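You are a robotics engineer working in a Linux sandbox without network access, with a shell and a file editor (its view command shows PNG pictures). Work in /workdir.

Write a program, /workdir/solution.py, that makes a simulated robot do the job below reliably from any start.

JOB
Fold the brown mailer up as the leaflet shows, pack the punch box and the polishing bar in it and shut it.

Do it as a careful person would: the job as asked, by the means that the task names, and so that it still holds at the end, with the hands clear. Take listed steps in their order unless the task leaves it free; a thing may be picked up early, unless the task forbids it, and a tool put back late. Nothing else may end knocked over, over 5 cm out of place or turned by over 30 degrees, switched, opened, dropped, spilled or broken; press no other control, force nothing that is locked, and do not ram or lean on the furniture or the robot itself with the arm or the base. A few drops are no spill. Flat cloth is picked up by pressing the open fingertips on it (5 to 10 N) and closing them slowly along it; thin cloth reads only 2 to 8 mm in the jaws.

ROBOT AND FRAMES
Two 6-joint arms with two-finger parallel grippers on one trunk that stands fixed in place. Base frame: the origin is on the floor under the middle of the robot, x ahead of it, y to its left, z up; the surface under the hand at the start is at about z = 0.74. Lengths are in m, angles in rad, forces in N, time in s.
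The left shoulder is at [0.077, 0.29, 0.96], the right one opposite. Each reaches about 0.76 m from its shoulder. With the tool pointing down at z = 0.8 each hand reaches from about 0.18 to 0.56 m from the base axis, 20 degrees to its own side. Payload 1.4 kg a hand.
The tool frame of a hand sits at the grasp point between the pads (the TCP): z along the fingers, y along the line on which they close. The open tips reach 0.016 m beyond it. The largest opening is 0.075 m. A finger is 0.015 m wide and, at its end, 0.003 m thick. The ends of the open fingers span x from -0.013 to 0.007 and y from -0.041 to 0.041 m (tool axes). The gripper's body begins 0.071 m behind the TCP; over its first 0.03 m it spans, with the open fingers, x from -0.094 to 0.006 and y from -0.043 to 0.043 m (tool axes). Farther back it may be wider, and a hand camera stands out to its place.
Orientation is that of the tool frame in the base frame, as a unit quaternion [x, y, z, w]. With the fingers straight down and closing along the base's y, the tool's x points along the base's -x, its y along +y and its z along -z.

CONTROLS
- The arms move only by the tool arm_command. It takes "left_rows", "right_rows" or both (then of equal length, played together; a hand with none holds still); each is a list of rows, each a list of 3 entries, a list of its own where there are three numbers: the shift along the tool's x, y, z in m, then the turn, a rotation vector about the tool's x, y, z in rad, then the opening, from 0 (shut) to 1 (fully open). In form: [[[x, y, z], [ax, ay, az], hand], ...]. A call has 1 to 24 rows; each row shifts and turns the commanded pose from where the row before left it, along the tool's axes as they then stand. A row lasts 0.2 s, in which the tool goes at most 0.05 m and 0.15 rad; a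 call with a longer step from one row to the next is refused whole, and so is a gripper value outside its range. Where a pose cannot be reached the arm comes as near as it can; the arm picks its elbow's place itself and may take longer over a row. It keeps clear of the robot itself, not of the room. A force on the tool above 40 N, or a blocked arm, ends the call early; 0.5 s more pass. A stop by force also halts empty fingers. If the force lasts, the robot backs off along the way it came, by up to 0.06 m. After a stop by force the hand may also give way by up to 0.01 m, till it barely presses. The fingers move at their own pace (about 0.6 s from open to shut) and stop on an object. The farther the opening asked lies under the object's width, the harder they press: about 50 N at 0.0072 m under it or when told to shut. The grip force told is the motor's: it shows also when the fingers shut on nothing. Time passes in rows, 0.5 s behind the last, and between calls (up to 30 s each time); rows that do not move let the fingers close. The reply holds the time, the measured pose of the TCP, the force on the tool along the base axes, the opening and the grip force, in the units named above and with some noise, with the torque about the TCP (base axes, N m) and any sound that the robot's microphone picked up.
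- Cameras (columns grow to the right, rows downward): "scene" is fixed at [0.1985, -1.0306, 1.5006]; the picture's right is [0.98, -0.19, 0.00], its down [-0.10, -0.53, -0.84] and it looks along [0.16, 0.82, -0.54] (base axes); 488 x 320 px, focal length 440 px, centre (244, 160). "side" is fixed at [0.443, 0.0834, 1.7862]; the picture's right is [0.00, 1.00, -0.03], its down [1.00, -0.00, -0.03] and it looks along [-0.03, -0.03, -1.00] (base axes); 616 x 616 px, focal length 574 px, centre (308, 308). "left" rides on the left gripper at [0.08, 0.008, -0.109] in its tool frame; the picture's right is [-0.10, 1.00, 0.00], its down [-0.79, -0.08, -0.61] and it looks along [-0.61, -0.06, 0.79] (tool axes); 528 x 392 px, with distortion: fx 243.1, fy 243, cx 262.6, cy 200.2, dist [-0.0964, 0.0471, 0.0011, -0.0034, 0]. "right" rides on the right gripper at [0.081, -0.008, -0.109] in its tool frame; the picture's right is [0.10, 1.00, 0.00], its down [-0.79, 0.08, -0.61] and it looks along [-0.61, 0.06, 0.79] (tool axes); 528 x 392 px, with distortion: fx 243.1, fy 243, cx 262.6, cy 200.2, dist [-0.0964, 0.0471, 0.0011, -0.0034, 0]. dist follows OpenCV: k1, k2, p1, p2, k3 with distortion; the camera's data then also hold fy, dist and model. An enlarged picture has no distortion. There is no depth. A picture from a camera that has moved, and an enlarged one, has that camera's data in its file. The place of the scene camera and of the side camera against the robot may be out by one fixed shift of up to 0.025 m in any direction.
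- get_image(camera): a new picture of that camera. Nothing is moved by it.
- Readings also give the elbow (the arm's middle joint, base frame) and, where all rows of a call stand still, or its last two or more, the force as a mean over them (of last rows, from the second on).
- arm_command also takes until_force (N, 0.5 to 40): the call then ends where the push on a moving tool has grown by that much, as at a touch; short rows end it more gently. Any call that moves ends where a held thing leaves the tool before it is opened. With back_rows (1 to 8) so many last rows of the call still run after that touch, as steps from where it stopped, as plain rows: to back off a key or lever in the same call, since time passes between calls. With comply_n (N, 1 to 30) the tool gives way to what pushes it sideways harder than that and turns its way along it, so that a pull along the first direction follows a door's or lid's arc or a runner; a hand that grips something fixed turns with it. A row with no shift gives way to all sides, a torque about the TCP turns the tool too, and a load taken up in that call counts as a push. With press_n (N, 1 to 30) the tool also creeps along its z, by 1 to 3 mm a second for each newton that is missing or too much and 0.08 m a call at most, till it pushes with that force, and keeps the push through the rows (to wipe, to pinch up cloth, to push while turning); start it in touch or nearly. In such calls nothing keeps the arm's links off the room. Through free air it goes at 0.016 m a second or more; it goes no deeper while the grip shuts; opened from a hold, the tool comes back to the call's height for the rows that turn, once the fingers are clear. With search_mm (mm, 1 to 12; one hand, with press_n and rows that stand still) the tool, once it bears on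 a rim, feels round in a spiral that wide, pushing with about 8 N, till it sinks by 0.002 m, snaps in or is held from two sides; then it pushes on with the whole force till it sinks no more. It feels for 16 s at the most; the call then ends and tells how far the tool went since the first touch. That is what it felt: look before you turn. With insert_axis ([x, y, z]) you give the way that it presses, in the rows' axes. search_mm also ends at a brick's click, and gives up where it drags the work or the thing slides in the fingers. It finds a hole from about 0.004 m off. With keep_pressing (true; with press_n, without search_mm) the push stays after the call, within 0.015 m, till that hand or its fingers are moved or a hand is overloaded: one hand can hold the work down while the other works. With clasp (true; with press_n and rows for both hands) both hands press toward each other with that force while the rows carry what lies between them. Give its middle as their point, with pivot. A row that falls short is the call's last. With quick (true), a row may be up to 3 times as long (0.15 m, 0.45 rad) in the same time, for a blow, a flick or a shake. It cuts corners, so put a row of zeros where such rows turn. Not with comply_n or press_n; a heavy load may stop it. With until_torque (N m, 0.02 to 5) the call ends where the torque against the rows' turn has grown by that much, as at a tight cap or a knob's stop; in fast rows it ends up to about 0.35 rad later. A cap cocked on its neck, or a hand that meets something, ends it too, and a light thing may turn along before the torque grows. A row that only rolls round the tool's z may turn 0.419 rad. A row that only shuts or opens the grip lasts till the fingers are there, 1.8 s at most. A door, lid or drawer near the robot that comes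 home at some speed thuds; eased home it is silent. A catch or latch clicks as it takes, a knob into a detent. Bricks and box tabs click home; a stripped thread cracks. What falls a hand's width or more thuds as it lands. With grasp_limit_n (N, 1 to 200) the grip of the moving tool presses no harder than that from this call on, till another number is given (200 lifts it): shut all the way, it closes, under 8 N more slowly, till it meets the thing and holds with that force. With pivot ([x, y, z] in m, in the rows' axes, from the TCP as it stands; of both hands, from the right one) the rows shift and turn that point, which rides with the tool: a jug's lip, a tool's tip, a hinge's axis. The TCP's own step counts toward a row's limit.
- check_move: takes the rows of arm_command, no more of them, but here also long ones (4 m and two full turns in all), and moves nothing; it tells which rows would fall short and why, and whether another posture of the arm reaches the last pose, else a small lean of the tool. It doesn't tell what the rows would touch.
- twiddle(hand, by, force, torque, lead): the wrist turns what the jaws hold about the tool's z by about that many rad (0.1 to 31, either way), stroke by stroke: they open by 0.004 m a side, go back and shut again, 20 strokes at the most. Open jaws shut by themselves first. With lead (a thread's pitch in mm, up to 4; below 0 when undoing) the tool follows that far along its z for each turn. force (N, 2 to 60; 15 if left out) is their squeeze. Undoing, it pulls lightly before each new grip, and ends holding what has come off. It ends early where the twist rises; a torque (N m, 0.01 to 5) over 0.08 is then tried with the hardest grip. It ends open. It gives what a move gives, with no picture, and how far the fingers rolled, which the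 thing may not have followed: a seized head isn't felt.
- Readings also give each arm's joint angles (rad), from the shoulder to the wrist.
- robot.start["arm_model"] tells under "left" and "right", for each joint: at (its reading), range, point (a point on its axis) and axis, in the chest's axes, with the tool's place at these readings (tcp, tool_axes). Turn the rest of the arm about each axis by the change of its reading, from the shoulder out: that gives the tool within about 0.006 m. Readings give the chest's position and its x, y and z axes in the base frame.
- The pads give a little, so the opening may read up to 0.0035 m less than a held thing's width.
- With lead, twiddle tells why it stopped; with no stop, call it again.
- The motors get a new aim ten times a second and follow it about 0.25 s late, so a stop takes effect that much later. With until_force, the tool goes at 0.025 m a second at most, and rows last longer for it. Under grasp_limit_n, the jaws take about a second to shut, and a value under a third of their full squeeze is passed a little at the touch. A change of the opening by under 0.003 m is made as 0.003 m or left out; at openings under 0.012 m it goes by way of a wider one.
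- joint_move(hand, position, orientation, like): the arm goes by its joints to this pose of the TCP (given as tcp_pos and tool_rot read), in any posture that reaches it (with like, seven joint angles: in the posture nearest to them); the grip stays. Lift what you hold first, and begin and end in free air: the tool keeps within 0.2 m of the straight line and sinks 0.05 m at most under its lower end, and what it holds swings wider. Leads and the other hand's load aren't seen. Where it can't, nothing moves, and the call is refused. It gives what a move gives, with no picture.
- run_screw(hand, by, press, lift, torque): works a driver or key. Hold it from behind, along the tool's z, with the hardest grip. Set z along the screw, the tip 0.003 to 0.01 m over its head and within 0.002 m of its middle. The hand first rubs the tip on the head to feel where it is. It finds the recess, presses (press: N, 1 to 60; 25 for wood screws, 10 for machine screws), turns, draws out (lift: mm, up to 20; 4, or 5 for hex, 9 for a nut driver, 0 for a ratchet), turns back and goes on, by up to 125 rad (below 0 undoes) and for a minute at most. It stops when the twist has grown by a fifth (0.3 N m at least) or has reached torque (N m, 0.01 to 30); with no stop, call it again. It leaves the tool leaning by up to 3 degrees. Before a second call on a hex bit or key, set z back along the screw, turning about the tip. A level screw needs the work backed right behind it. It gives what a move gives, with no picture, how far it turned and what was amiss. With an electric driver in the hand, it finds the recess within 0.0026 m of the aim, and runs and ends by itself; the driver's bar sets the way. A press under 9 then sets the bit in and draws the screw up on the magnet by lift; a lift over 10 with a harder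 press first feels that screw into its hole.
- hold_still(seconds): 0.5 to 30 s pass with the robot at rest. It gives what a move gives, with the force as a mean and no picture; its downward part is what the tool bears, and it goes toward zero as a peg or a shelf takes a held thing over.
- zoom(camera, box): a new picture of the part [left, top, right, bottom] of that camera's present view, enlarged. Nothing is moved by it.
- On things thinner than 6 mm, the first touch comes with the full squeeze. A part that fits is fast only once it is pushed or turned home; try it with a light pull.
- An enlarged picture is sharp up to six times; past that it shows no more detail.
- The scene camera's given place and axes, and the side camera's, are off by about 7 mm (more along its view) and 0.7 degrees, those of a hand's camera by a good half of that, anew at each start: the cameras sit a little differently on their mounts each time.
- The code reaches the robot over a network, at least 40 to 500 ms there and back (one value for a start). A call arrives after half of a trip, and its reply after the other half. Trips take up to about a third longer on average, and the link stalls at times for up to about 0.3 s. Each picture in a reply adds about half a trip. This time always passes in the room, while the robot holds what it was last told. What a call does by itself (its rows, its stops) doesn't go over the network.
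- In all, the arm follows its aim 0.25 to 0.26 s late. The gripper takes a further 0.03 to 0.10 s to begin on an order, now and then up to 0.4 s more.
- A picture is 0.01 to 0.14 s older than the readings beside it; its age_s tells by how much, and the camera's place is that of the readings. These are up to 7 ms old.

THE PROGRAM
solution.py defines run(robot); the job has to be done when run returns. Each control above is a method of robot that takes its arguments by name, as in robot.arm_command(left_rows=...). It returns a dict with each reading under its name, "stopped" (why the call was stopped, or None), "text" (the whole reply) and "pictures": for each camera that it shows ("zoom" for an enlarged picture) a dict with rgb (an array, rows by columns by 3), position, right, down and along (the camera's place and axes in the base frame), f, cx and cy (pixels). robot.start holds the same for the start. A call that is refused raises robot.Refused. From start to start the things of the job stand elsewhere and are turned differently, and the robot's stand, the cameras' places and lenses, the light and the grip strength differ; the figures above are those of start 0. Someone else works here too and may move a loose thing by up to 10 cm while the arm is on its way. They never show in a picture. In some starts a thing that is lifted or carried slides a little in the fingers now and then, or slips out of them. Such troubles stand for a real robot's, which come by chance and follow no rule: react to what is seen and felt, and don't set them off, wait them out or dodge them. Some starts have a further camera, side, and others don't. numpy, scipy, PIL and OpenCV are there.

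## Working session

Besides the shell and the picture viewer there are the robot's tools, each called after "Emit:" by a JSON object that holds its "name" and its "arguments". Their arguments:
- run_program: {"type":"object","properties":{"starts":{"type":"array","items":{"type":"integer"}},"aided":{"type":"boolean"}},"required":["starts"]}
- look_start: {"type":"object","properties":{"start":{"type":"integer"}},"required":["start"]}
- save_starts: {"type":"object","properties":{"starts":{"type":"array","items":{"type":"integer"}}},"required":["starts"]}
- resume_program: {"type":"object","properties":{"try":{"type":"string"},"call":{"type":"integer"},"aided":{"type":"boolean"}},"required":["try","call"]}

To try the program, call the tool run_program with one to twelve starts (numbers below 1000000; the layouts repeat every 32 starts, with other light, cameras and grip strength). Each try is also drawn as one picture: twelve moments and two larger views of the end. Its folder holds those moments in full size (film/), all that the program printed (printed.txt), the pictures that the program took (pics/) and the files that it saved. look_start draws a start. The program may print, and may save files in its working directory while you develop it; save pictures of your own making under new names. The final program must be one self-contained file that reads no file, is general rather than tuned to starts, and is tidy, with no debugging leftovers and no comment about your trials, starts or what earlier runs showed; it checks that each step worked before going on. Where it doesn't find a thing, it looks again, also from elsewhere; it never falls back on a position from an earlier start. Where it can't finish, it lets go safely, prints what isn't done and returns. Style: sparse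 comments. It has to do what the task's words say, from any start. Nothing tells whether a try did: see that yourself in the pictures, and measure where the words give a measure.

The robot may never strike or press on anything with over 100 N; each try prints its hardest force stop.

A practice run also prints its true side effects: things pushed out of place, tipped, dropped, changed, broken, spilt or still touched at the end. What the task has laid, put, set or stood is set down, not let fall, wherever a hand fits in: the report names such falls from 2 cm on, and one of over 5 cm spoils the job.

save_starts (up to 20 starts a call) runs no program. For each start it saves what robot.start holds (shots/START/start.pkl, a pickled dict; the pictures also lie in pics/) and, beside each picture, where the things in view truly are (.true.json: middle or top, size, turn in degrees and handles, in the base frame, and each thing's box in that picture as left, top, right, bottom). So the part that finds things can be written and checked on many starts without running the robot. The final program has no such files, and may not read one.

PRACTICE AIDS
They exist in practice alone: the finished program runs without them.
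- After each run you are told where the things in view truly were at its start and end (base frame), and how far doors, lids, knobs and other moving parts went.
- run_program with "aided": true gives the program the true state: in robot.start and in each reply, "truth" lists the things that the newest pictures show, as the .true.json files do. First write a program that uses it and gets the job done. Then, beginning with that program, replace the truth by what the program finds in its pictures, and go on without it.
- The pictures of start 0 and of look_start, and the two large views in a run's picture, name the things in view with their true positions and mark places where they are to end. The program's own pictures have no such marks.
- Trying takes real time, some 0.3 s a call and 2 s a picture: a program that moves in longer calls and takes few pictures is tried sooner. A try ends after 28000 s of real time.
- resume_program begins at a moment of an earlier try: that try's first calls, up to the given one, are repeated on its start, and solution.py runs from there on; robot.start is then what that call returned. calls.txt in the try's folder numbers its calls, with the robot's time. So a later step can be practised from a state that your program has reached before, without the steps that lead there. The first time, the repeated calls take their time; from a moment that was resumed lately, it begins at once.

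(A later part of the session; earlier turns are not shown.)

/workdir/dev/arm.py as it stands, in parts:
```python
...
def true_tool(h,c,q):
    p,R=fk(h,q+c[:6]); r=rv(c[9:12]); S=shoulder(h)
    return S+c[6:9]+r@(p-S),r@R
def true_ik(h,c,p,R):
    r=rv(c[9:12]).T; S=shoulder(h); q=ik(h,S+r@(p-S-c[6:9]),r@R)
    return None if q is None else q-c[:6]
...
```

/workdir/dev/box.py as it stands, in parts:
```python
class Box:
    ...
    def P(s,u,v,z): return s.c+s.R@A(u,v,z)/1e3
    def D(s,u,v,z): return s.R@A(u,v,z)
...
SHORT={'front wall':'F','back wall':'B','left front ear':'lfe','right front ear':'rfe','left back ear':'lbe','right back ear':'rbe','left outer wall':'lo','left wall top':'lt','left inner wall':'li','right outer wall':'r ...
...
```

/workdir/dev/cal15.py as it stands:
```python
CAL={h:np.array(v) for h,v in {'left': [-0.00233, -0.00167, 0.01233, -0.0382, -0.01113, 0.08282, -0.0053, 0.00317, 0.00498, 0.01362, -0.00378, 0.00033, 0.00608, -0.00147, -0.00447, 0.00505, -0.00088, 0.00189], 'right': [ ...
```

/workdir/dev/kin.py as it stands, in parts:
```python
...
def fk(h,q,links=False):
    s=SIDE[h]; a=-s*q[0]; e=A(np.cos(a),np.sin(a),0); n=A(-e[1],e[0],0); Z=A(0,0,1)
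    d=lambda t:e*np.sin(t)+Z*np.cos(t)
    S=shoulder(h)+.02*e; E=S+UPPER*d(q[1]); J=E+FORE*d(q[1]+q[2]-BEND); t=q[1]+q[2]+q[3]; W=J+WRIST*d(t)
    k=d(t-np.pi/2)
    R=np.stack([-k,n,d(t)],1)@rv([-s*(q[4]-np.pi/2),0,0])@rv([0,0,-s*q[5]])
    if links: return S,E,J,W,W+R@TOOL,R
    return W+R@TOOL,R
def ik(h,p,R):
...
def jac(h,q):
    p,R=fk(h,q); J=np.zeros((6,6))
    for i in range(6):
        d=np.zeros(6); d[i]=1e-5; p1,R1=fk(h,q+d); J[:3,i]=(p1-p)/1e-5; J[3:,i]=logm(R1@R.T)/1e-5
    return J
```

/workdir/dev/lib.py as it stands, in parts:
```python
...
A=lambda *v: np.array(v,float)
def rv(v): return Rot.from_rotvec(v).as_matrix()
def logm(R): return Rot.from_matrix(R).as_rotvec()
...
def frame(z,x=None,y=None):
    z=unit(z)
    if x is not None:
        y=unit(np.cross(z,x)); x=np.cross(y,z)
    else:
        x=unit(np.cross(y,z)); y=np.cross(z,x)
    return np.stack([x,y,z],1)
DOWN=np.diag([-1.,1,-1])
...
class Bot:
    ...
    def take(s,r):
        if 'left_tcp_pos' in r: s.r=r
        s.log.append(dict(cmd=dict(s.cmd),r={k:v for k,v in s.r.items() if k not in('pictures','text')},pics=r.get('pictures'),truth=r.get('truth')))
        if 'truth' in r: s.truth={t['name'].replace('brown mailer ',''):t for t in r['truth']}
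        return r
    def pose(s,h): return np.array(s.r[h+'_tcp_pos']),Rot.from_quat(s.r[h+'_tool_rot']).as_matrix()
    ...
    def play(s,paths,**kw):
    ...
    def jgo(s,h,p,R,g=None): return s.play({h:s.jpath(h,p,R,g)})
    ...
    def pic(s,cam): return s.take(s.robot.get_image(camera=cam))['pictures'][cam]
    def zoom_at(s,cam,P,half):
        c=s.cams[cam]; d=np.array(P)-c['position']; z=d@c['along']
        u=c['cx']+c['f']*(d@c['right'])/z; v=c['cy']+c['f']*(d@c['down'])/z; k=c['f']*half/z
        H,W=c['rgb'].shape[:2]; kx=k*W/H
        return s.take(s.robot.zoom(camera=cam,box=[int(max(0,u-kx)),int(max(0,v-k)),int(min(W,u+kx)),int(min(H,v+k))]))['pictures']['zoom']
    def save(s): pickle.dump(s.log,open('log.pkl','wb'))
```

```bash
cd /workdir && cat dev/model.py dev/arm.py dev/calfit.py t.py dev/cal15.py
```

```text
def mirror(half): return half+[(-u,v) for u,v in half[::-1]]
def build_panels():
    """name: (parent, hinge point, hinge axis, outline) of the flat blank, in mm."""
    ear=[(75,50),(114,50),(117.5,53.5),(117.5,87.7),(93.5,102.5),(75,103.5)]
    notch=[(-11,-106.3),(-9.5,-100.8),(-5.5,-96.8),(0,-95.5)]
    P={'floor':(None,None,None,mirror([(78,-47.5),(78,47.5)])),
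       'front':('floor',(0,-47.5),(-1,0),mirror([(-u,v) for u,v in notch[:3][::-1]]+[(75,-106.3),(75,-47.5)])),
       'back':('floor',(0,47.5),(1,0),mirror([(75,47.5),(75,106.5)])),
       'lid':('back',(0,106.5),(1,0),mirror([(67,106.5),(67,198)])),
       'tuck':('lid',(0,198),(1,0),mirror([(62,198),(62,229.5),(59.3,239.5),(52,246.8),(42,249.5)]))}
    for n,s in(('R',1),('L',-1)):
        side={'fear':('front',75,[(u,-v) for u,v in ear]),'bear':('back',75,ear),
              'outer':('floor',78,[(78,-48.6),(137.3,-48.6),(137.3,48.6),(78,48.6)]),
              'top':('outer'+n,137.3,[(137.3,-44.3),(144.2,-44.3),(144.2,44.3),(137.3,44.3)]),
              'inner':('top'+n,144.2,[(144.2,-44.3),(200.7,-41.5),(200.7,41.5),(144.2,44.3)]),
              'wing':('lid',67,[(67,107.5),(84.5,112),(101,125),(116.3,146.5),(116.3,172.5),(67,190)])}
        for k,(parent,u,poly) in side.items(): P[k+n]=(parent,(s*u,0),(0,-s),[(s*a,c) for a,c in poly])
    out={}
    for k,(parent,at,axis,poly) in P.items():
        poly=np.array(poly,float)/1e3
        if np.sum(poly[:,0]*np.roll(poly[:,1],-1)-poly[:,1]*np.roll(poly[:,0],-1))<0: poly=poly[::-1]
        out[k]=(parent,at and A(*at,0)/1e3,axis and A(*axis,0),poly)
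    return out
PANELS=build_panels(); NAMES=list(PANELS); HINGES=NAMES[1:]; HALF=.0015; TABLE=.74
def inside(poly,X,grow=0):
    a=poly[:,None]; c=np.roll(poly,-1,0)[:,None]; dy=c[...,1]-a[...,1]
    hit=((a[...,1]>X[:,1])!=(c[...,1]>X[:,1]))&(X[:,0]<a[...,0]+(X[:,1]-a[...,1])*(c[...,0]-a[...,0])/np.where(dy==0,1,dy))
    return hit.sum(0)%2==1
def edge_samples(step=.005):
    rows=[]
    for i,(k,(_,_,_,poly)) in enumerate(PANELS.items()):
        loops=[poly]
        if k=='floor': loops+=[A((s*71.3-2.4,-11),(s*71.3-2.4,11),(s*71.3+2.4,11),(s*71.3+2.4,-11))/1e3 for s in(1,-1)]
        for loop in loops:
            for a,c in zip(loop,np.roll(loop,-1,0)):
                L=np.linalg.norm(c-a); t=(c-a)/L; n=max(1,int(round(L/step)))
                for x in a+(c-a)*((np.arange(n)+.5)/n)[:,None]:
                    o=(x+A(t[1],-t[0])*.0004)[None]
                    crease=any(inside(q[3],o)[0] for kk,q in PANELS.items() if kk!=k)
                    tab=k[:5]=='inner' and abs(x[0])>.2 and abs(x[1])<.012
                    if not tab: rows.append((i,*x,*t,crease))
    r=np.array(rows); z=np.zeros((len(r),1))
    return r[:,0].astype(int),np.hstack([r[:,1:3],z]),np.hstack([r[:,3:5],z]),r[:,5]>0
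E_PANEL,E_POINT,E_DIR,E_CREASE=edge_samples()
def place(pose,angles):
    """Rotation and shift of each panel in the base frame."""
    Rs=[rv([0,0,pose[2]])]; ts=[A(pose[0],pose[1],TABLE+HALF)]
    for k,a in zip(HINGES,angles):
        parent,at,axis,_=PANELS[k]; j=NAMES.index(parent); r=rv(axis*a)
        Rs.append(Rs[j]@r); ts.append(ts[j]+Rs[j]@(at-r@at))
    return np.array(Rs),np.array(ts)
class Cam:
    def __init__(s,pic):
        s.p=np.array(pic['position']); s.R=Rot.from_matrix(np.stack([pic['right'],pic['down'],pic['along']],1)).as_matrix()
        s.f=A(pic['f'],pic.get('fy',pic['f'])); s.c=A(pic['cx'],pic['cy'])-.5; s.dist=pic.get('dist'); s.rgb=pic['rgb']; s.size=A(*s.rgb.shape[1::-1])
    def pixel(s,X):
        z=np.maximum(X[...,2:],1e-3); m=X[...,:2]/z
        if s.dist is not None:
            k1,k2,p1,p2,_=s.dist; x,y=m[...,0],m[...,1]; r=np.minimum(x*x+y*y,4); g=1+k1*r+k2*r*r
            m=np.stack([x*g+2*p1*x*y+p2*(r+2*x*x),y*g+p1*(r+2*y*y)+2*p2*x*y],-1)
        return m*s.f+s.c
    def project(s,X): return s.pixel((X-s.p)@s.R)
def hidden(X,eye,Rs,ts,own=None,gap=.002):
    """Which of the points X lie behind a panel, and which have a panel behind them."""
    front=np.zeros(len(X),bool); behind=front.copy(); L=np.linalg.norm(X-eye,axis=1)
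    for i,k in enumerate(NAMES):
        e=(eye-ts[i])@Rs[i]; d=(X-eye)@Rs[i]; t=(np.sign(e[2])*HALF-e[2])/np.where(np.abs(d[:,2])<1e-9,1e-9,d[:,2])
        hit=inside(PANELS[k][3],e[:2]+t[:,None]*d[:,:2])&(t>0)
        if own is not None: hit&=own!=i
        front|=hit&((1-t)*L>gap); behind|=hit&((1-t)*L<=gap)
    return front,behind
MOUNT={'left':(A(.080,.008,-.109),rv(np.radians([-28.45,-31.38,91.8]))),'right':(A(.080,-.008,-.1085),rv(np.radians([-30.58,-27.72,81.1])))}
def true_tool(h,c,q):
    p,R=fk(h,q+c[:6]); r=rv(c[9:12]); S=shoulder(h)
    return S+c[6:9]+r@(p-S),r@R
def true_ik(h,c,p,R):
    r=rv(c[9:12]).T; S=shoulder(h); q=ik(h,S+r@(p-S-c[6:9]),r@R)
    return None if q is None else q-c[:6]
def true_cam(h,c,q):
    p,R=true_tool(h,c,q); return p+R@(MOUNT[h][0]+c[12:15]),R@rv(c[15:18])@MOUNT[h][1]
def cam_q(h,p,R):
    R=R@MOUNT[h][1].T; return ik(h,p-R@MOUNT[h][0],R)
def tip_points(s): return A(*[(x,s*(37.5+y),z) for x,z,t in((7,16,2.6),(-4,16,2.6),(7,-8,6),(-25,-8,6)) for y in(0,t)])/1e3
def finger_tips(h,cam,rgb):
    """Pixels of the two open fingertips in a hand's picture."""
    g=cv2.resize(rgb.max(2).astype('f4'),None,fx=4,fy=4,interpolation=cv2.INTER_LINEAR); out=[]
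    for s in(-1,1):
        uv=cam.pixel((tip_points(s)-MOUNT[h][0])@MOUNT[h][1]); u,v=np.round((uv[0]+.5)*4).astype(int)
        m=np.zeros((104,120),'u1'); cv2.fillConvexPoly(m,cv2.convexHull(np.round(((uv+.5)*4-.5-[u-60,v-24])*16).astype('i4')),1,shift=4)
        k=np.ones((13,13),'u1'); inner=(m-cv2.erode(m,k)).astype('f4'); outer=(cv2.dilate(m,k)-m).astype('f4')
        w=g[v-124:v+180,u-160:u+160]; dark=np.percentile(w,4); w=np.clip((w-dark-20)/110,0,1).astype('f4')
        score=cv2.matchTemplate(w,outer/outer.sum()-inner/inner.sum(),cv2.TM_CCORR); _,best,_,at=cv2.minMaxLoc(score)
        if best<.4: return None
        out.append(uv[0]+(A(*at)-100)/4)
    return np.array(out)
for f in('lib','kin','model'): exec(open(f'dev/{f}.py').read())
from scipy.optimize import least_squares
def sample(im,uv): return cv2.remap(im,uv[...,0].astype('f4'),uv[...,1].astype('f4'),cv2.INTER_LINEAR,borderMode=cv2.BORDER_REPLICATE)
def truepose(T):
    T={t['name']:t for t in T}; m=T['brown mailer']; src=[(0,0)];dst=[m['centre'][:2]]
    ref={'back wall':(0,77.2),'front wall':(0,-76.8),'lid':(0,152.4),'tuck flap':(0,224)}
    for n,s in(('left',-1),('right',1)):
        for k,v in{'back ear':(95.5,75.5),'front ear':(95.5,-75.5),'inner wall':(172.9,0),'outer wall':(108,0),'wall top':(140.8,0),'lid wing':(88.3,152.3)}.items(): ref[n+' '+k]=(s*v[0],v[1])
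    for k,v in ref.items():
        if 'brown mailer '+k in T: src.append(A(*v)/1e3); dst.append(T['brown mailer '+k]['centre'][:2])
    src=np.array(src);dst=np.array(dst)
    return least_squares(lambda x:np.r_[((src@Rz(np.degrees(x[2]))[:2,:2].T+x[:2])-dst).ravel(),.02*(x[2]-np.radians(m['yaw']))],[*m['centre'][:2],np.radians(m['yaw'])]).x
def fitcam(cam,pose,wide=True):
    Rs,ts=place(pose,np.zeros(16)); m=~E_CREASE
    X=(E_POINT[m]+[0,0,HALF])@Rs[0].T+ts[0]; T=E_DIR[m]@Rs[0].T; N=np.cross(T,[0,0,1])
    im=cam.rgb.astype('f4'); Y=im[...,0]-im[...,2]*1.03
    p0,R0=cam.p.copy(),cam.R.copy(); piv=p0+R0[:,2]*.14
    def setc(x): r=rv(x[3:]); cam.R=r@R0; cam.p=piv+r@(p0-piv)+x[:3]
    x=np.zeros(6)
    for W in ((20,16,12,8,5,4,3,3) if wide else(6,4,3,3)):
        setc(x); uv=cam.project(X); t=cam.project(X+T*.001)-uv; t/=np.linalg.norm(t,axis=1)[:,None]; n=np.stack([t[:,1],-t[:,0]],1)
        n*=np.sign(np.sum(n*(cam.project(X+N*.001)-uv),1))[:,None]
        ok=(uv>4).all(1)&(uv<cam.size-5).all(1)&((X-cam.p)@cam.R[:,2]>.03)&~((uv[:,1]>165)&(np.abs(uv[:,0]-263)<np.minimum(8+(uv[:,1]-165)*.7,np.where(uv[:,1]>285,125,75))))
        s=np.arange(-W-1,W+1.01,.5); pr=sample(Y,uv[:,None]+n[:,None]*s[:,None]); g=pr[:,:-2]-pr[:,2:]; ss=s[1:-1]
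        k=np.argmax(g*np.exp(-.5*(ss/W)**2),1); k=np.clip(k,1,len(ss)-2); i=np.arange(len(k))
        w=np.exp(-.5*((ss-ss[k][:,None])/1.)**2)*np.maximum(g,0)**2; d=(w*ss).sum(1)/(w.sum(1)+1e-9); ok&=g[i,k]>12
        tgt=uv+n*d[:,None]
        def res(x): setc(x); return np.r_[np.sum((cam.project(X[ok])-tgt[ok])*n[ok],1),x[:3]/.02,x[3:]/.1]
        r=least_squares(res,x,loss='cauchy',f_scale=max(.4,W/6),x_scale=.01); x=r.x
    setc(x); e=np.full(len(X),np.nan); e[ok]=r.fun[:-6]
    sc=np.sum((cam.project(X+N*.001)-cam.project(X))*n,1)
    return x,np.mean(np.abs(r.fun[:-6])<.7),ok.sum(),uv[ok],e/sc,np.sqrt(np.diag(np.linalg.inv(r.jac.T@r.jac)))*.4
if __name__=='__main__':
  L=pickle.load(open('runs/009_start15/log.pkl','rb')); out=[]; ims=[]; E=[]
  for k,e in enumerate(L):
    if not e['cmd'] or not e['pics']: continue
    h=list(e['pics'])[0]; cam=Cam(e['pics'][h]); pose=truepose(e['truth']); r=e['r']
    p=np.array(r[h+'_tcp_pos']); R=Rot.from_quat(r[h+'_tool_rot']).as_matrix(); p0,R0=cam.p.copy(),cam.R.copy()
    x,inl,n,uv,err,sd=fitcam(cam,pose); dR=cam.R@R0.T; tip=p+R[:,2]*.016; tip1=cam.p+dR@(tip-p0)
    print(k,h,'tip',((tip1-tip)*1e3).round(1),'z',round((tip1[2]-.743)*1e3,1),'rot',np.degrees(logm(dR)).round(1),round(inl,2),n,(sd[:3]*1e3).max().round(1))
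    out.append(dict(k=k,h=h,p=p,R=R,qc=ik(h,*e['cmd'][h]),cp0=p0,cR0=R0,cp=cam.p,cR=cam.R,inl=inl,n=n,pose=pose,sd=sd))
    if inl>.6: E.append(err)
  pickle.dump((out,E),open('cal.pkl','wb'))
for f in('lib','kin','model','arm'): exec(open(f'dev/{f}.py').read())
from scipy.optimize import least_squares
out,E=pickle.load(open('cal.pkl','rb'))
d=pickle.load(open('shots/15/start.pkl','rb')); CAL={}
for h in SIDE:
    D=[o for o in out if o['h']==h]; cam=Cam(d['pictures'][h]); tips=finger_tips(h,cam,cam.rgb); print(tips)
    for o in D: o['q']=ik(h,o['p'],o['R']); o['q2']=cam_q(h,o['cp0'],o['cR0'])
    for key in('q','q2'):
      for wt in(0,3):
        def res(x,raw=False):
            r=[]
            for o in D:
                cp,cR=true_cam(h,x,o[key]); t=A(0,0,.14); r.append(np.r_[(cp+cR@t-o['cp']-o['cR']@t)*1e3,logm(cR@o['cR'].T)*1e3*.25])
            tp=cam.pixel((A((.007,-.0375,.016),(.007,.0375,.016))-MOUNT[h][0]-x[12:15])@(rv(x[15:18])@MOUNT[h][1]))-tips
            return (np.array(r),tp) if raw else np.r_[np.ravel(r),tp.ravel()*wt*3,x[:6]/.04,x[6:9]/.005,x[9:12]/.015,x[12:15]/.005,x[15:]/.007]
        x=least_squares(res,np.zeros(18)).x; r,tp=res(x,True)
        print(h,key,wt,'rms',r.std(0).round(2),'off',np.degrees(x[:6]).round(2),'base',(x[6:9]*1e3).round(1),np.degrees(x[9:12]).round(2),'mount',(x[12:15]*1e3).round(1),np.degrees(x[15:]).round(2),tp.ravel().round(1))
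        zs=[]
        for o in D[20:]:
            R=o['cR']@(rv(x[15:18])@MOUNT[h][1]).T; p=o['cp']-R@(MOUNT[h][0]+x[12:15])
            zs.append(min((p+R@A(a,c,.016))[2]-.743 for a in(.007,-.004) for c in(-.002,.002))*1e3)
        print('   tip z',np.round(zs,1)[[3,4,5,14,15,16,25,26,27]])
      CAL[h]=x.round(5).tolist()
open('dev/cal15.py','w').write('CAL={h:np.array(v) for h,v in '+repr(CAL)+'.items()}\n')
CAL={h:np.array(v) for h,v in {'left': [-0.00233, -0.00167, 0.01233, -0.0382, -0.01113, 0.08282, -0.0053, 0.00317, 0.00498, 0.01362, -0.00378, 0.00033, 0.00608, -0.00147, -0.00447, 0.00505, -0.00088, 0.00189], 'right': [-0.0051, -0.00407, 0.01878, 0.00027, -0.01491, -0.03287, 0.00422, 0.00299, 0.00608, -0.01897, -0.00668, -0.00072, 0.00288, 0.00335, -0.00869, -0.00291, -0.00368, 0.00451]}.items()}
```

```bash
cd /workdir && ls start0/pics shots/15 shots/15/pics; cat dev/e3.py; cat mont.py; python3 - <<'E'
import json
d=json.load(open('shots/15/pics/000_side.true.json'))
for t in (d if isinstance(d,list) else d.get('things',d)): print(t)
E
```

```text
shots/15:
pics
start.pkl

shots/15/pics:
000_left.json
000_left.png
000_left.true.json
000_right.json
000_right.png
000_right.true.json
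000_scene.json
000_scene.png
000_scene.true.json
000_side.json
000_side.png
000_side.true.json

start0/pics:
000_left.json
000_left.png
000_right.json
000_right.png
000_scene.json
000_scene.png
000_side.json
000_side.png
def run(robot):
    b=Bot(robot); b.cams=robot.start['pictures']; B=Box(b); rng=np.random.default_rng(1)
    for h in SIDE:
        s=SIDE[h]; o='left' if h=='right' else 'right'
        b.jgo(o,A(.25,-.45*s,1.0),DOWN,0)
        poses=[]
        while len(poses)<20:
            p=A(rng.uniform(.33,.53),s*rng.uniform(-.08,.2),rng.uniform(.80,.88))
            t=rng.normal(size=2)*.4
            if np.linalg.norm(t)>.75: continue
            R=rv([*t,0])@Rz(rng.uniform(-180,180))@DOWN
            cam=p+R@A(.08,0,-.109); d=R@A(-.61,0,.79); hit=cam+d*(.74-cam[2])/min(d[2],-.01)
            if margin(h,p,R)>.15 and d[2]<-.5 and np.linalg.norm(hit-B.P(0,30,0))<.11: poses.append((p,R))
        q=ik(h,*b.cmd[h])
        while poses:
            i=int(np.argmin([np.abs(ik(h,*x)-q).sum() for x in poses])); p,R=poses.pop(i); q=ik(h,p,R)
            path=b.jpath(h,p,R,0)
            lift=max(0,.79-min(x[0][2] for x in path))
            if lift>0: path=[(x[0]+A(0,0,lift*min(1,(k+1)/2)),x[1],0) for k,x in enumerate(path)]+[(p,R,0)]
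            b.play({h:path+[path[-1]]}); b.pic(h)
        for R in (DOWN,frame(B.D(.5*s,0,-.87),x=-s*B.u),frame(B.D(.3*s,.5,-.8),x=-s*B.u)):
            b.jgo(h,tcp(B.P(-30*s,0,60),R),R,0)
            for dv,z in ((0,20),(0,8),(0,0),(0,-8),(0,-16),(5,-16),(-5,-16),(0,-8),(0,0),(0,8),(0,20)):
                b.go(h,(tcp(B.P(-30*s,dv,z),R),),v=.01); b.pic(h)
            b.go(h,(tcp(B.P(-30*s,0,60),R),))
    b.save()
import sys,cv2,numpy as np,glob
# mont.py cols width files...
c=int(sys.argv[1]); w=int(sys.argv[2]); fs=sys.argv[3:]
ims=[cv2.imread(f) for f in fs]; ims=[cv2.resize(i,(w,int(i.shape[0]*w/i.shape[1])),interpolation=cv2.INTER_AREA if w<i.shape[1] else cv2.INTER_CUBIC) for i in ims]
for i,f in zip(ims,fs): cv2.putText(i,f.split('/')[-1][:-4],(3,16),0,.55,(0,0,255),2)
rows=[]
for k in range(0,len(ims),c):
    r=ims[k:k+c]; h=max(i.shape[0] for i in r)
    r=[np.pad(i,((0,h-i.shape[0]),(0,0),(0,0))) for i in r]; r=np.hstack(r); rows.append(np.pad(r,((0,0),(0,c*w-r.shape[1]),(0,0))))
cv2.imwrite('/workdir/pics/a.png',np.vstack(rows))
{'name': 'brown mailer', 'centre': [0.432, 0.01, 0.741], 'size': [0.156, 0.095, 0.003], 'yaw': -82.0, 'tilt': 0, 'foot_top_z': [0.74, 0.743], 'box': [238, 285, 309, 379]}
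{'name': 'punch box', 'centre': [0.43, 0.319, 0.748], 'size': [0.105, 0.036, 0.017], 'yaw': -140.0, 'tilt': 0, 'foot_top_z': [0.74, 0.757], 'box': [293, 157, 352, 196]}
{'name': 'brown mailer inside', 'top': [0.436, 0.011, 0.743], 'size': [0.112, 0.068], 'yaw': -82.0}
{'name': 'polishing bar', 'centre': [0.533, -0.288, 0.748], 'size': [0.095, 0.036, 0.017], 'yaw': -51.0, 'tilt': 0, 'foot_top_z': [0.74, 0.757], 'box': [257, 492, 302, 561]}
{'name': 'brown mailer left front ear', 'centre': [0.343, 0.093, 0.741], 'handles': [[0.345, 0.109, 0.741]], 'moves': 'turns', 'axis': [0.99, 0.15, 0.0], 'pivot': [0.344, 0.073, 0.741], 'now': -0.0, 'shut_open': [90.0, 0.0], 'box': [222, 261, 256, 286]}
{'name': 'brown mailer left outer wall', 'centre': [0.416, 0.117, 0.741], 'moves': 'turns', 'axis': [0.99, 0.15, 0.0], 'pivot': [0.421, 0.087, 0.741], 'now': -0.0, 'shut_open': [90.0, 0.0], 'box': [254, 254, 314, 292]}
{'name': 'brown mailer left wall top', 'centre': [0.411, 0.149, 0.741], 'moves': 'turns', 'axis': [0.99, 0.15, 0.0], 'pivot': [0.412, 0.146, 0.741], 'now': -0.0, 'shut_open': [90.0, 0.0], 'box': [261, 251, 312, 260]}
{'name': 'brown mailer left inner wall', 'centre': [0.407, 0.181, 0.741], 'handles': [[0.404, 0.202, 0.741]], 'moves': 'turns', 'axis': [0.99, 0.15, 0.0], 'pivot': [0.411, 0.153, 0.741], 'now': -0.0, 'shut_open': [90.0, 0.0], 'box': [262, 222, 314, 257]}
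{'name': 'brown mailer front wall', 'centre': [0.356, -0.001, 0.741], 'moves': 'turns', 'axis': [-0.15, 0.99, 0.0], 'pivot': [0.385, 0.003, 0.741], 'now': 0.0, 'shut_open': [90.0, 0.0], 'box': [205, 282, 254, 370]}
{'name': 'brown mailer left back ear', 'centre': [0.493, 0.116, 0.741], 'handles': [[0.487, 0.13, 0.741]], 'moves': 'turns', 'axis': [0.99, 0.15, 0.0], 'pivot': [0.498, 0.096, 0.741], 'now': 0.0, 'shut_open': [90.0, 0.0], 'box': [310, 271, 341, 297]}
{'name': 'brown mailer right front ear', 'centre': [0.372, -0.096, 0.741], 'handles': [[0.378, -0.11, 0.741]], 'moves': 'turns', 'axis': [-0.99, -0.15, 0.0], 'pivot': [0.366, -0.076, 0.741], 'now': -0.0, 'shut_open': [90.0, 0.0], 'box': [204, 365, 237, 395]}
{'name': 'brown mailer back wall', 'centre': [0.509, 0.021, 0.741], 'moves': 'turns', 'axis': [0.15, -0.99, 0.0], 'pivot': [0.479, 0.017, 0.741], 'now': -0.0, 'shut_open': [90.0, 0.0], 'box': [296, 293, 342, 383]}
{'name': 'brown mailer right outer wall', 'centre': [0.448, -0.097, 0.741], 'moves': 'turns', 'axis': [-0.99, -0.15, 0.0], 'pivot': [0.444, -0.067, 0.741], 'now': -0.0, 'shut_open': [90.0, 0.0], 'box': [232, 372, 296, 415]}
{'name': 'brown mailer left lid wing', 'centre': [0.57, 0.12, 0.741], 'handles': [[0.575, 0.142, 0.741]], 'moves': 'turns', 'axis': [0.99, 0.15, 0.0], 'pivot': [0.571, 0.099, 0.741], 'now': 0.0, 'shut_open': [90.0, 0.0], 'box': [343, 278, 390, 308]}
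{'name': 'brown mailer right wall top', 'centre': [0.453, -0.129, 0.741], 'moves': 'turns', 'axis': [-0.99, -0.15, 0.0], 'pivot': [0.452, -0.126, 0.741], 'now': -0.0, 'shut_open': [90.0, 0.0], 'box': [234, 407, 289, 418]}
{'name': 'brown mailer right back ear', 'centre': [0.521, -0.073, 0.741], 'handles': [[0.519, -0.089, 0.741]], 'moves': 'turns', 'axis': [-0.99, -0.15, 0.0], 'pivot': [0.52, -0.053, 0.741], 'now': 0.0, 'shut_open': [90.0, 0.0], 'box': [294, 377, 330, 406]}
```

View /workdir/shots/15/pics/000_side.png

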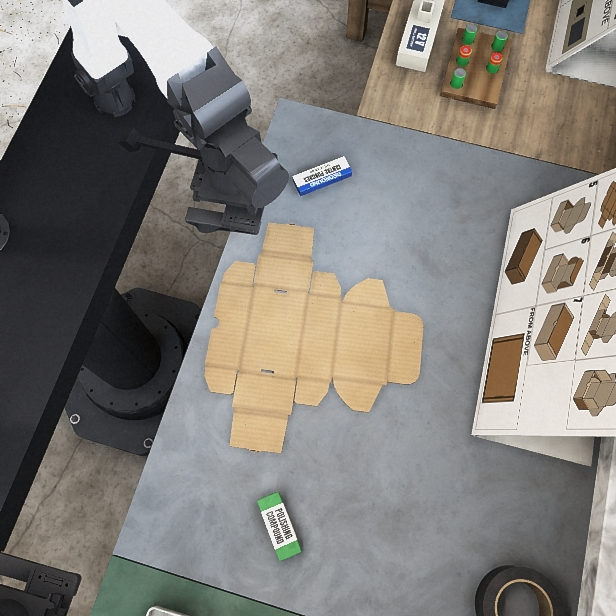

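View /workdir/shots/15/pics/000_scene.png

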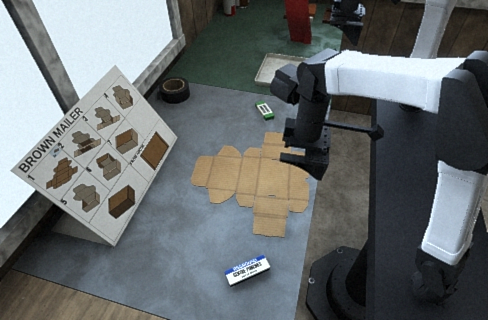

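```bash
cd /workdir && sed -i 's/for wt in(0,3)/for wt in(0,)/' t.py && python3 t.py && cat > dev/tb.py <<'E'
TIP=A(0,0,.016)
class TBot(Bot):
    def to_read(s,h,tip,R):
        q=true_ik(h,CAL[h],tip-R@TIP,R)
        if q is None: raise RuntimeError(f'no ik {h} {tip}')
        return fk(h,q)
    def aim(s,h):
        p,R=true_tool(h,CAL[h],ik(h,*s.cmd[h])); return p+R@TIP,R
    def tip(s,h):
        p,R=true_tool(h,CAL[h],ik(h,*s.pose(h))); return p+R@TIP,R
    def tpath(s,h,wps,v=.04,w=.12):
        p,R=s.aim(h); g=s.grip[h]; out=[]
        for wp in wps:
            p1=p if wp[0] is None else np.array(wp[0],float); R1=R if len(wp)<2 or wp[1] is None else wp[1]
            g=wp[2] if len(wp)>2 else g
            d=logm(R.T@R1); n=int(max(1,np.ceil(np.linalg.norm(p1-p)/v-1e-6),np.ceil(np.linalg.norm(d)/w-1e-6)))
            out+=[(*s.to_read(h,p+(p1-p)*k/n,R@rv(d*k/n)),g) for k in range(1,n+1)]; p,R=p1,R1
        return out
    def t(s,h,*wps,v=.04,w=.12,**kw): return s.play({h:s.tpath(h,wps,v,w)},**kw)
    def tj(s,h,tip,R,g=None): return s.jgo(h,*s.to_read(h,tip,R),g)
    def force(s,h):
        q=ik(h,*s.pose(h)); tau=A(80,80,80,10,10,10)*(ik(h,*s.cmd[h])-q); J=jac(h,q); p,R=fk(h,q)
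        Jt=J[:3]+np.cross(J[3:].T,R@TIP).T; W=1/A(.3,.6,.6,.06,.06,.06)
        return np.linalg.lstsq(Jt.T*W[:,None],tau*W,rcond=None)[0]
    def show(s,tag,*hs):
        B=s.B; m=s.truth.get('brown mailer',{}); c=(A(*m['centre'])-B.c)@B.R*1e3
        x=f"{tag} t{s.r['time']:.0f} box{c.round(0)} y{m['yaw']:.0f} t{m['tilt']} "+' '.join(f"{v}={s.truth[k]['now']:.0f}" for k,v in SHORT.items() if k in s.truth and abs(s.truth[k]['now'])>.6)
        for h in hs: x+=f" |{h[0]} {((s.tip(h)[0]-B.c)@B.R*1e3).round(1)} F{(s.force(h)@B.R).round(1)}"
        print(x.replace('. ',' ').replace('  ',' '))
E
cat > mk.sh <<'E'
#!/bin/bash
cd /workdir; cat dev/lib.py dev/kin.py dev/box.py dev/model.py dev/arm.py dev/cal15.py dev/tb.py "$@" > solution.py
E
cat > dev/e4.py <<'E'
def run(robot):
    b=TBot(robot); b.cams=robot.start['pictures']; B=b.B=Box(b); L,Rr='left','right'
    b.jgo(L,A(.3,.4,1.0),DOWN,0); b.pic('side')
    RL=frame(B.D(.5,0,-.87),y=B.v if 0 else None,x=B.D(0,-1,0))
    b.tj(L,B.P(-30,0,50),RL,0); b.t(L,(B.P(-30,0,-20),),v=.015); b.show('hold',L)
    R=frame(B.D(0,0,-1),x=B.D(0,-1,0))
    b.tj(Rr,B.P(213,25,40),R,0); b.t(Rr,(B.P(213,25,10),),v=.015); b.show('above',Rr)
    for z in(4,0,-4,-8): b.t(Rr,(B.P(213,25,z),),v=.005); b.show(f'z{z}',Rr)
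    for u in(205,195,185): b.t(Rr,(B.P(u,25,-4),),v=.005); b.show(f'u{u}',Rr)
    for u,z in((185,4),(185,12),(183,22),(175,35),(160,45),(140,50),(120,50),(100,50),(80,50),(70,50)):
        b.t(Rr,(B.P(u,25,z),),v=.005); b.show(f'u{u} z{z}',Rr)
    b.zoom_at('scene',B.P(60,0,30),.15)
    for u in(90,110,130,160,200): b.t(Rr,(B.P(u,25,50),),v=.01); b.show(f'u{u}',Rr)
    b.take(robot.hold_still(seconds=5)); b.show('5s')
    b.take(robot.hold_still(seconds=15)); b.show('20s')
    b.save()
E
./mk.sh dev/e4.py
```

```text
[[206.6729 177.9897]
 [325.5712 168.1503]]
left q 0 rms [0.76 1.01 0.63 0.62 0.51 0.63] off [-0.13 -0.03  0.93 -1.98 -0.6   4.65] base [-5.   2.1  1. ] [ 0.46 -0.56  0.02] mount [ 4.7 -1.3 -6.7] [ 0.28 -0.08 -0.12] [-1.  -4.1 -1.2 -3.8]
   tip z [-0.4 -0.5 -0.4 -0.9 -1.  -1.  -0.8 -1.  -1. ]
left q2 0 rms [0.75 0.94 0.6  0.56 0.49 0.6 ] off [-0.05 -0.06  0.93 -1.96 -0.56  4.59] base [-4.7  3.4  1. ] [ 0.5  -0.57  0.01] mount [ 4.5 -1.3 -6. ] [ 0.29 -0.1  -0.12] [-1.2 -4.  -0.9 -3.6]
   tip z [ 0.2  0.1  0.2 -0.5 -0.6 -0.7 -0.4 -0.6 -0.5]
[[197.3552 159.99  ]
 [316.1171 169.4798]]
right q 0 rms [0.84 1.03 0.81 0.66 0.53 0.48] off [-0.2   0.74  0.67  0.37 -0.69 -1.59] base [4.5 1.6 2. ] [-0.52 -0.98 -0.03] mount [  1.6   2.8 -10.2] [-0.15 -0.27 -0.09] [ 0.6 -3.6  0.3 -2.8]
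   tip z [ 0.1  0.1  0.1 -0.5 -0.6 -0.6 -0.3 -0.3 -0.3]
right q2 0 rms [0.79 1.04 0.79 0.63 0.48 0.46] off [-0.28  0.81  0.6   0.36 -0.74 -1.55] base [3.5 2.6 2.7] [-0.51 -1.03 -0.04] mount [  2.1   2.5 -11.4] [-0.16 -0.28 -0.08] [ 1.5 -3.9  0.2 -3.2]
   tip z [-1.1 -1.1 -1.1 -1.3 -1.4 -1.4 -1.3 -1.3 -1.3]
```

Emit:
{"name": "run_program", "arguments": {"starts": [15], "aided": true}}

```text
start 15: the program ran to its end; ended at 56 s after 31 calls; force stops 0; side effects: mailer is still touched; picture: runs/010_start15/film.png
truly, at the start (base frame, m): brown mailer middle [0.432, 0.01, 0.741], turned -82.0 degrees; punch box middle [0.43, 0.319, 0.748], turned -140.0 degrees; brown mailer inside top [0.436, 0.011, 0.743], turned -82.0 degrees; polishing bar middle [0.533, -0.288, 0.748], turned -51.0 degrees; brown mailer left front ear middle [0.343, 0.093, 0.741], turned to -0.0 degrees (shut 90.0, open 0.0); brown mailer left outer wall middle [0.416, 0.117, 0.741], turned to -0.0 degrees (shut 90.0, open 0.0); brown mailer left wall top middle [0.411, 0.149, 0.741], turned to -0.0 degrees (shut 90.0, open 0.0); brown mailer left inner wall middle [0.407, 0.181, 0.741], turned to -0.0 degrees (shut 90.0, open 0.0); brown mailer front wall middle [0.356, -0.001, 0.741], turned to 0.0 degrees (shut 90.0, open 0.0); brown mailer left back ear middle [0.493, 0.116, 0.741], turned to 0.0 degrees (shut 90.0, open 0.0); brown mailer right front ear middle [0.372, -0.096, 0.741], turned to -0.0 degrees (shut 90.0, open 0.0); brown mailer back wall middle [0.509, 0.021, 0.741], turned to -0.0 degrees (shut 90.0, open 0.0); brown mailer right outer wall middle [0.448, -0.097, 0.741], turned to -0.0 degrees (shut 90.0, open 0.0); brown mailer left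 lid wing middle [0.57, 0.12, 0.741], turned to 0.0 degrees (shut 90.0, open 0.0); brown mailer right wall top middle [0.453, -0.129, 0.741], turned to -0.0 degrees (shut 90.0, open 0.0); brown mailer right back ear middle [0.521, -0.073, 0.741], turned to 0.0 degrees (shut 90.0, open 0.0)
truly, at the end (base frame, m): brown mailer middle [0.435, 0.004, 0.741], turned -82.0 degrees; punch box middle [0.43, 0.319, 0.748], turned -140.0 degrees; brown mailer inside top [0.439, 0.005, 0.743], turned -82.0 degrees; polishing bar middle [0.533, -0.288, 0.748], turned -51.0 degrees; brown mailer right inner wall middle [0.459, -0.158, 0.763], turned to 39.2 degrees (shut 90.0, open 0.0); brown mailer left outer wall middle [0.419, 0.111, 0.741], turned to 0.0 degrees (shut 90.0, open 0.0); brown mailer right wall top middle [0.456, -0.135, 0.742], turned to 6.4 degrees (shut 90.0, open 0.0); brown mailer back wall middle [0.512, 0.016, 0.741], turned to 0.0 degrees (shut 90.0, open 0.0); brown mailer front wall middle [0.359, -0.007, 0.742], turned to 0.1 degrees (shut 90.0, open 0.0); brown mailer left back ear middle [0.496, 0.11, 0.742], turned to 0.0 degrees (shut 90.0, open 0.0); brown mailer left front ear middle [0.347, 0.088, 0.742], turned to 0.0 degrees (shut 90.0, open 0.0); brown mailer left wall top middle [0.415, 0.144, 0.742], turned to -0.0 degrees (shut 90.0, open 0.0); brown mailer right outer wall middle [0.451, -0.103, 0.741], turned to 0.0 degrees (shut 90.0, open 0.0); brown mailer right back ear middle [0.524, -0.079, 0.742], turned to 0.0 degrees (shut 90.0, open 0.0); brown mailer left inner wall middle [0.41, 0.175, 0.742], turned to -0.0 degrees (shut 90.0, open 0.0); brown mailer right front ear middle [0.375, -0.101, 0.742], turned to -0.0 degrees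 (shut 90.0, open 0.0)
truly, parts that move: brown mailer left front ear turns from 90 (shut) to 0 (open) degrees: -0 at the start, -0 to -0 on the way, 0 at the end; brown mailer left outer wall turns from 90 (shut) to 0 (open) degrees: -0 at the start, -0 to -0 on the way, 0 at the end; brown mailer left wall top turns from 90 (shut) to 0 (open) degrees: -0 at the start, -0 to -0 on the way, -0 at the end; brown mailer left inner wall turns from 90 (shut) to 0 (open) degrees: -0 at the start, -0 to -0 on the way, -0 at the end; brown mailer front wall turns from 90 (shut) to 0 (open) degrees: 0 at the start, 0 to 0.1 on the way, 0.1 at the end; brown mailer left back ear turns from 90 (shut) to 0 (open) degrees: 0 at the start, 0 to 0 on the way, 0 at the end; brown mailer right front ear turns from 90 (shut) to 0 (open) degrees: -0 at the start, -0 to -0 on the way, -0 at the end; brown mailer back wall turns from 90 (shut) to 0 (open) degrees: -0 at the start, -0 to -0 on the way, 0 at the end
hold t7 box[5 2 1.] y-82 t0 |l [-24.2  5.6  3 ] F[ 2.8 0.3 -6.2]
above t10 box[5 2 1.] y-82 t0 |r [213.3 26.5 13.6] F[ 0 -0.2 -1.2]
z4 t11 box[5 2 1.] y-82 t0 |r [212.5 25.8  7.7] F[ 0.1 0 -1.3]
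z0 t12 box[5 2 1.] y-82 t0 |r [212.4 27.1  4.2] F[ 0.1 -0 -1.5]
z-4 t13 box[5 2 1.] y-82 t0 |r [211.9 27.1  1.2] F[ 0.1 -0 -1.8]
z-8 t14 box[5 2 1.] y-82 t0 |r [212.1 27.2  1.3] F[ 0  0.2 -3.4]
u205 t15 box[5 2 1.] y-82 t0 |r [208.6 27.2  1.6] F[-0.6 0 -2.1]
u195 t16 box[5 2 1.] y-82 t0 |r [206.3 26.7  1.1] F[-1.7 -0.1 -1.9]
u185 t17 box[5 2 1.] y-82 t0 |r [205.2 27.1  1.6] F[-3.1 -0.2 -1.9]
u185 z4 t18 box[5 2 1.] y-82 t0 |r [205.6 26.7  4.5] F[-3.3 -0.2 -0.2]
u185 z12 t19 box[5 2 1.] y-82 t0 ro=1 rt=1 ri=1 |r [205.6 26.2  7.1] F[-3.3 -0.2 1.7]
u183 z22 t20 box[5 2 1.] y-82 t0 ro=3 rt=4 ri=4 |r [204  26.5 17.7] F[-3.4 -0.2 1.4]
u175 z35 t21 box[5 2 1.] y-82 t0 ro=5 rt=9 ri=8 |r [200.1 26.8 30.9] F[-4 -0.2 1.3]
u160 z45 t23 box[5 2 1.] y-82 t0 rt=23 ri=18 |r [189.6 26.8 42.7] F[-4.8 -0.4 0.8]
u140 z50 t24 box[5 2 1.] y-82 t0 rt=22 ri=48 |r [166.5 26.7 58.1] F[-4.5 -0.2 -2.9]
u120 z50 t26 box[5 2 1.] y-82 t0 rt=21 ri=92 |r [126.4 26.4 57.4] F[-1.4 -0 -2.5]
u100 z50 t27 box[5 2 1.] y-82 t0 ro=1 rt=7 ri=49 |r [101.7 26.6 51.8] F[-0.6 -0.1 -0.5]
u80 z50 t28 box[5 2 1.] y-82 t0 ro=1 rt=7 ri=49 |r [81.1 26.8 50.7] F[-0.4 -0.4 0 ]
u70 z50 t29 box[5 2 1.] y-82 t0 ro=1 rt=7 ri=49 |r [72.4 27.1 51.3] F[-0.6 -0.3 -0.3]
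u90 t31 box[5 2 1.] y-82 t0 ro=1 rt=7 ri=49 |r [91.7 24 46.3] F[-0.4 0.3 1.1]
u110 t32 box[5 2 1.] y-82 t0 ro=1 rt=7 ri=49 |r [111.4 23.4 46.2] F[-0.4 0.2 1.3]
u130 t32 box[5 2 1.] y-82 t0 ro=1 rt=7 ri=49 |r [131.9 23.5 46 ] F[-0.4 0.1 1.3]
u160 t34 box[6 2 1.] y-82 t0 ro=1 rt=7 ri=49 |r [161  23.5 45 ] F[-0.4 0.3 1.6]
u200 t35 box[6 2 1.] y-82 t0 rt=6 ri=39 |r [200  24  45.1] F[-0.2 0.2 1.6]
5s t41 box[6 2 1.] y-82 t0 rt=6 ri=39
20s t56 box[6 2 1.] y-82 t0 rt=6 ri=39
```

```bash
cd /workdir
cat > dev/e5.py <<'E'
def run(robot):
    b=TBot(robot); b.cams=robot.start['pictures']; B=b.B=Box(b); L,Rr='left','right'
    b.jgo(L,A(.3,.4,1.0),DOWN,0); b.pic('side')
    RL=frame(B.D(.5,-.4,-.75),x=B.D(0,-1,0))
    b.tj(L,B.P(-50,40,50),RL,0); b.t(L,(B.P(-50,40,-20),),v=.015); b.show('hold',L)
    R=frame(B.D(-.3,0,-1),x=B.D(1,0,0)); U=50
    b.tj(Rr,B.P(U,-116,40),R,0); b.t(Rr,(B.P(U,-116,10),),v=.015); b.show('above',Rr)
    b.t(Rr,(B.P(U,-116,-6),),v=.005); b.t(Rr,(B.P(U,-94,-4),),v=.005); b.show('edge',Rr)
    def arc(a,r): a=np.radians(a); return B.P(U,-47.5-r*np.cos(a)-5*np.sin(a),r*np.sin(a)-5*np.cos(a)+2)
    b.t(Rr,(B.P(U,-92,22),),v=.005); b.show('up',Rr)
    b.t(Rr,(arc(40,42),),v=.005); b.show('40',Rr)
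    a0=40
    for a in(60,90,110,130,150,170,185):
        b.t(Rr,*[(arc(x,42),) for x in np.arange(a0,a+1,5)],v=.005); b.show(f'{a}',Rr)
        a0=a*.5//5*5-15
        b.t(Rr,*[(arc(x,42),) for x in np.arange(a,a0-1,-10)],v=.01); b.show(f'  back',Rr)
    b.take(robot.hold_still(seconds=5)); b.show('5s')
    b.take(robot.hold_still(seconds=25)); b.show('30s')
    b.save()
E
./mk.sh dev/e5.py
```

```text
(no output)
```

Emit:
{"name": "run_program", "arguments": {"starts": [15], "aided": true}}

```text
start 15: the program crashed; ended at 2 s after 2 calls; force stops 0; side effects: none; picture: runs/011_start15/film.png
truly, at the start (base frame, m): brown mailer middle [0.432, 0.01, 0.741], turned -82.0 degrees; punch box middle [0.43, 0.319, 0.748], turned -140.0 degrees; brown mailer inside top [0.436, 0.011, 0.743], turned -82.0 degrees; polishing bar middle [0.533, -0.288, 0.748], turned -51.0 degrees; brown mailer left front ear middle [0.343, 0.093, 0.741], turned to -0.0 degrees (shut 90.0, open 0.0); brown mailer left outer wall middle [0.416, 0.117, 0.741], turned to -0.0 degrees (shut 90.0, open 0.0); brown mailer left wall top middle [0.411, 0.149, 0.741], turned to -0.0 degrees (shut 90.0, open 0.0); brown mailer left inner wall middle [0.407, 0.181, 0.741], turned to -0.0 degrees (shut 90.0, open 0.0); brown mailer front wall middle [0.356, -0.001, 0.741], turned to 0.0 degrees (shut 90.0, open 0.0); brown mailer left back ear middle [0.493, 0.116, 0.741], turned to 0.0 degrees (shut 90.0, open 0.0); brown mailer right front ear middle [0.372, -0.096, 0.741], turned to -0.0 degrees (shut 90.0, open 0.0); brown mailer back wall middle [0.509, 0.021, 0.741], turned to -0.0 degrees (shut 90.0, open 0.0); brown mailer right outer wall middle [0.448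, -0.097, 0.741], turned to -0.0 degrees (shut 90.0, open 0.0); brown mailer left lid wing middle [0.57, 0.12, 0.741], turned to 0.0 degrees (shut 90.0, open 0.0); brown mailer right wall top middle [0.453, -0.129, 0.741], turned to -0.0 degrees (shut 90.0, open 0.0); brown mailer right back ear middle [0.521, -0.073, 0.741], turned to 0.0 degrees (shut 90.0, open 0.0)
truly, at the end (base frame, m): brown mailer middle [0.432, 0.01, 0.741], turned -82.0 degrees; punch box middle [0.43, 0.319, 0.748], turned -140.0 degrees; brown mailer inside top [0.436, 0.011, 0.743], turned -82.0 degrees; polishing bar middle [0.533, -0.288, 0.748], turned -51.0 degrees; white tray middle [0.5, -0.56, 0.752], turned -90.0 degrees; brown mailer left inner wall middle [0.407, 0.181, 0.741], turned to -0.0 degrees (shut 90.0, open 0.0); brown mailer left wall top middle [0.411, 0.149, 0.741], turned to -0.0 degrees (shut 90.0, open 0.0); brown mailer left outer wall middle [0.416, 0.117, 0.741], turned to -0.0 degrees (shut 90.0, open 0.0); brown mailer left front ear middle [0.343, 0.093, 0.741], turned to -0.0 degrees (shut 90.0, open 0.0); brown mailer left back ear middle [0.493, 0.116, 0.741], turned to 0.0 degrees (shut 90.0, open 0.0); brown mailer right inner wall middle [0.458, -0.161, 0.741], turned to -0.0 degrees (shut 90.0, open 0.0); battery cover middle [0.53, 0.685, 0.77], turned -90.0 degrees; battery cell middle [0.625, 0.585, 0.765], turned 90.0 degrees
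truly, parts that move: brown mailer left front ear turns from 90 (shut) to 0 (open) degrees: -0 at the start, -0 to -0 on the way, -0 at the end; brown mailer left outer wall turns from 90 (shut) to 0 (open) degrees: -0 at the start, -0 to -0 on the way, -0 at the end; brown mailer left wall top turns from 90 (shut) to 0 (open) degrees: -0 at the start, -0 to -0 on the way, -0 at the end; brown mailer left inner wall turns from 90 (shut) to 0 (open) degrees: -0 at the start, -0 to -0 on the way, -0 at the end; brown mailer front wall turns from 90 (shut) to 0 (open) degrees: 0 at the start, 0 to 0 on the way, 0 at the end; brown mailer left back ear turns from 90 (shut) to 0 (open) degrees: 0 at the start, 0 to 0 on the way, 0 at the end; brown mailer right front ear turns from 90 (shut) to 0 (open) degrees: -0 at the start, -0 to -0 on the way, -0 at the end; brown mailer back wall turns from 90 (shut) to 0 (open) degrees: -0 at the start, -0 to -0 on the way, -0 at the end
Traceback (most recent call last):
  File "solution.py", line 248, in run
    b.tj(L,B.P(-50,40,50),RL,0); b.t(L,(B.P(-50,40,-20),),v=.015); b.show('hold',L)
    ~~~~^^^^^^^^^^^^^^^^^^^^^^^
  File "solution.py", line 234, in tj
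    def tj(s,h,tip,R,g=None): return s.jgo(h,*s.to_read(h,tip,R),g)
                                              ~~~~~~~~~^^^^^^^^^
  File "solution.py", line 219, in to_read
    if q is None: raise RuntimeError(f'no ik {h} {tip}')
                  ^^^^^^^^^^^^^^^^^^^^^^^^^^^^^^^^^^^^^^
RuntimeError: no ik left [0.4647 0.0651 0.79  ]
```

```bash
cd /workdir && cat > dry.py <<'E'
"""Kinematic dry run of solution.py: dry.py [start]"""
import sys,pickle,json,glob,io,contextlib,numpy as np
n=sys.argv[1] if len(sys.argv)>1 else '15'
G={}; exec(compile(open('solution.py').read(),'solution.py','exec'),G); globals().update({k:G[k] for k in('rv','Rot','A','ik','fk','margin')})
def spheres(h,p,R,o):
    S=[(0,s*(o/2+t),z,r) for s in(-1,1) for z,t,r in((.010,.001,.005),(-.005,.003,.008))]
    S+=[(x,s*(o/2+.007),z,r) for s in(-1,1) for x,z,r in((-.015,-.008,.008),(-.003,-.025,.011),(-.025,-.025,.011),(-.005,-.047,.014),(-.035,-.047,.014),(-.065,-.05,.014))]
    S+=[(x,y,-.073,.02) for x in(-.01,-.043,-.076) for y in(-.024,0,.024)]+[(-.043,0,z,.033) for z in(-.11,-.14,-.17,-.2)]+[(.02,0,-.12,.015),(.05,0,-.12,.015),(.088,0,-.12,.022)]
    S=np.array(S); return p+S[:,:3]@R.T,S[:,3]
class Mock:
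    def __init__(s):
        s.start=pickle.load(open(f'shots/{n}/start.pkl','rb')); T={}
        for f in glob.glob(f'shots/{n}/pics/*.true.json'):
            d=json.load(open(f))
            for t in (d if isinstance(d,list) else d['things']): T[t['name']]=t
        s.start['truth']=list(T.values()); s.r={k:v for k,v in s.start.items() if k!='pictures'}; s.r['stopped']=None; s.n=0
        s.P={h:(np.array(s.r[h+'_tcp_pos']),Rot.from_quat(s.r[h+'_tool_rot']).as_matrix()) for h in('left','right')}
    def arm_command(s,left_rows=None,right_rows=None,**kw):
        s.n+=1; worst=9; low=9
        for i in range(len(left_rows or right_rows)):
            for h,rows in(('left',left_rows),('right',right_rows)):
                if not rows: continue
                d,w,g=rows[i]; p,R=s.P[h]; assert np.linalg.norm(d)<=.05 and np.linalg.norm(w)<=.15,(d,w)
                s.P[h]=p,R=p+R@d,R@rv(w); s.r[h+'_tcp_pos']=p.tolist(); s.r[h+'_tool_rot']=Rot.from_matrix(R).as_quat().tolist(); s.r[h+'_opening']=g*.075
            (a,ra),(c,rc)=[spheres(h,*s.P[h],s.r[h+'_opening']) for h in s.P]
            worst=min(worst,(np.linalg.norm(a[:,None]-c,axis=2)-ra[:,None]-rc).min()); s.r['time']+=.2
        s.r['time']+=.7
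        if worst<.012: print(f'!! call {s.n} line {line()} hands {worst*1e3:.0f} mm',file=sys.stderr)
        return dict(s.r)
    def get_image(s,camera): return dict(s.r,pictures={camera:s.start['pictures'][camera]})
    def zoom(s,camera,box): return dict(s.r,pictures={'zoom':s.start['pictures'][camera]})
    def hold_still(s,seconds): return dict(s.r)
def line():
    f=sys._getframe()
    while f and f.f_code.co_name!='run': f=f.f_back
    return f.f_lineno
G['Bot'].save=lambda s:None
m=Mock()
with contextlib.redirect_stdout(io.StringIO()): G['run'](m)
print('dry ok',m.n,'calls',round(m.r['time']),'s')
E
sed -i 's/RL=frame(B.D(.5,-.4,-.75),x=B.D(0,-1,0))/RL=frame(B.D(.6,0,-.8),x=B.D(0,-1,0))/' dev/e5.py; ./mk.sh dev/e5.py; python3 dry.py 2>&1 | tail -20
```

```text
dry ok 23 calls 65 s
```

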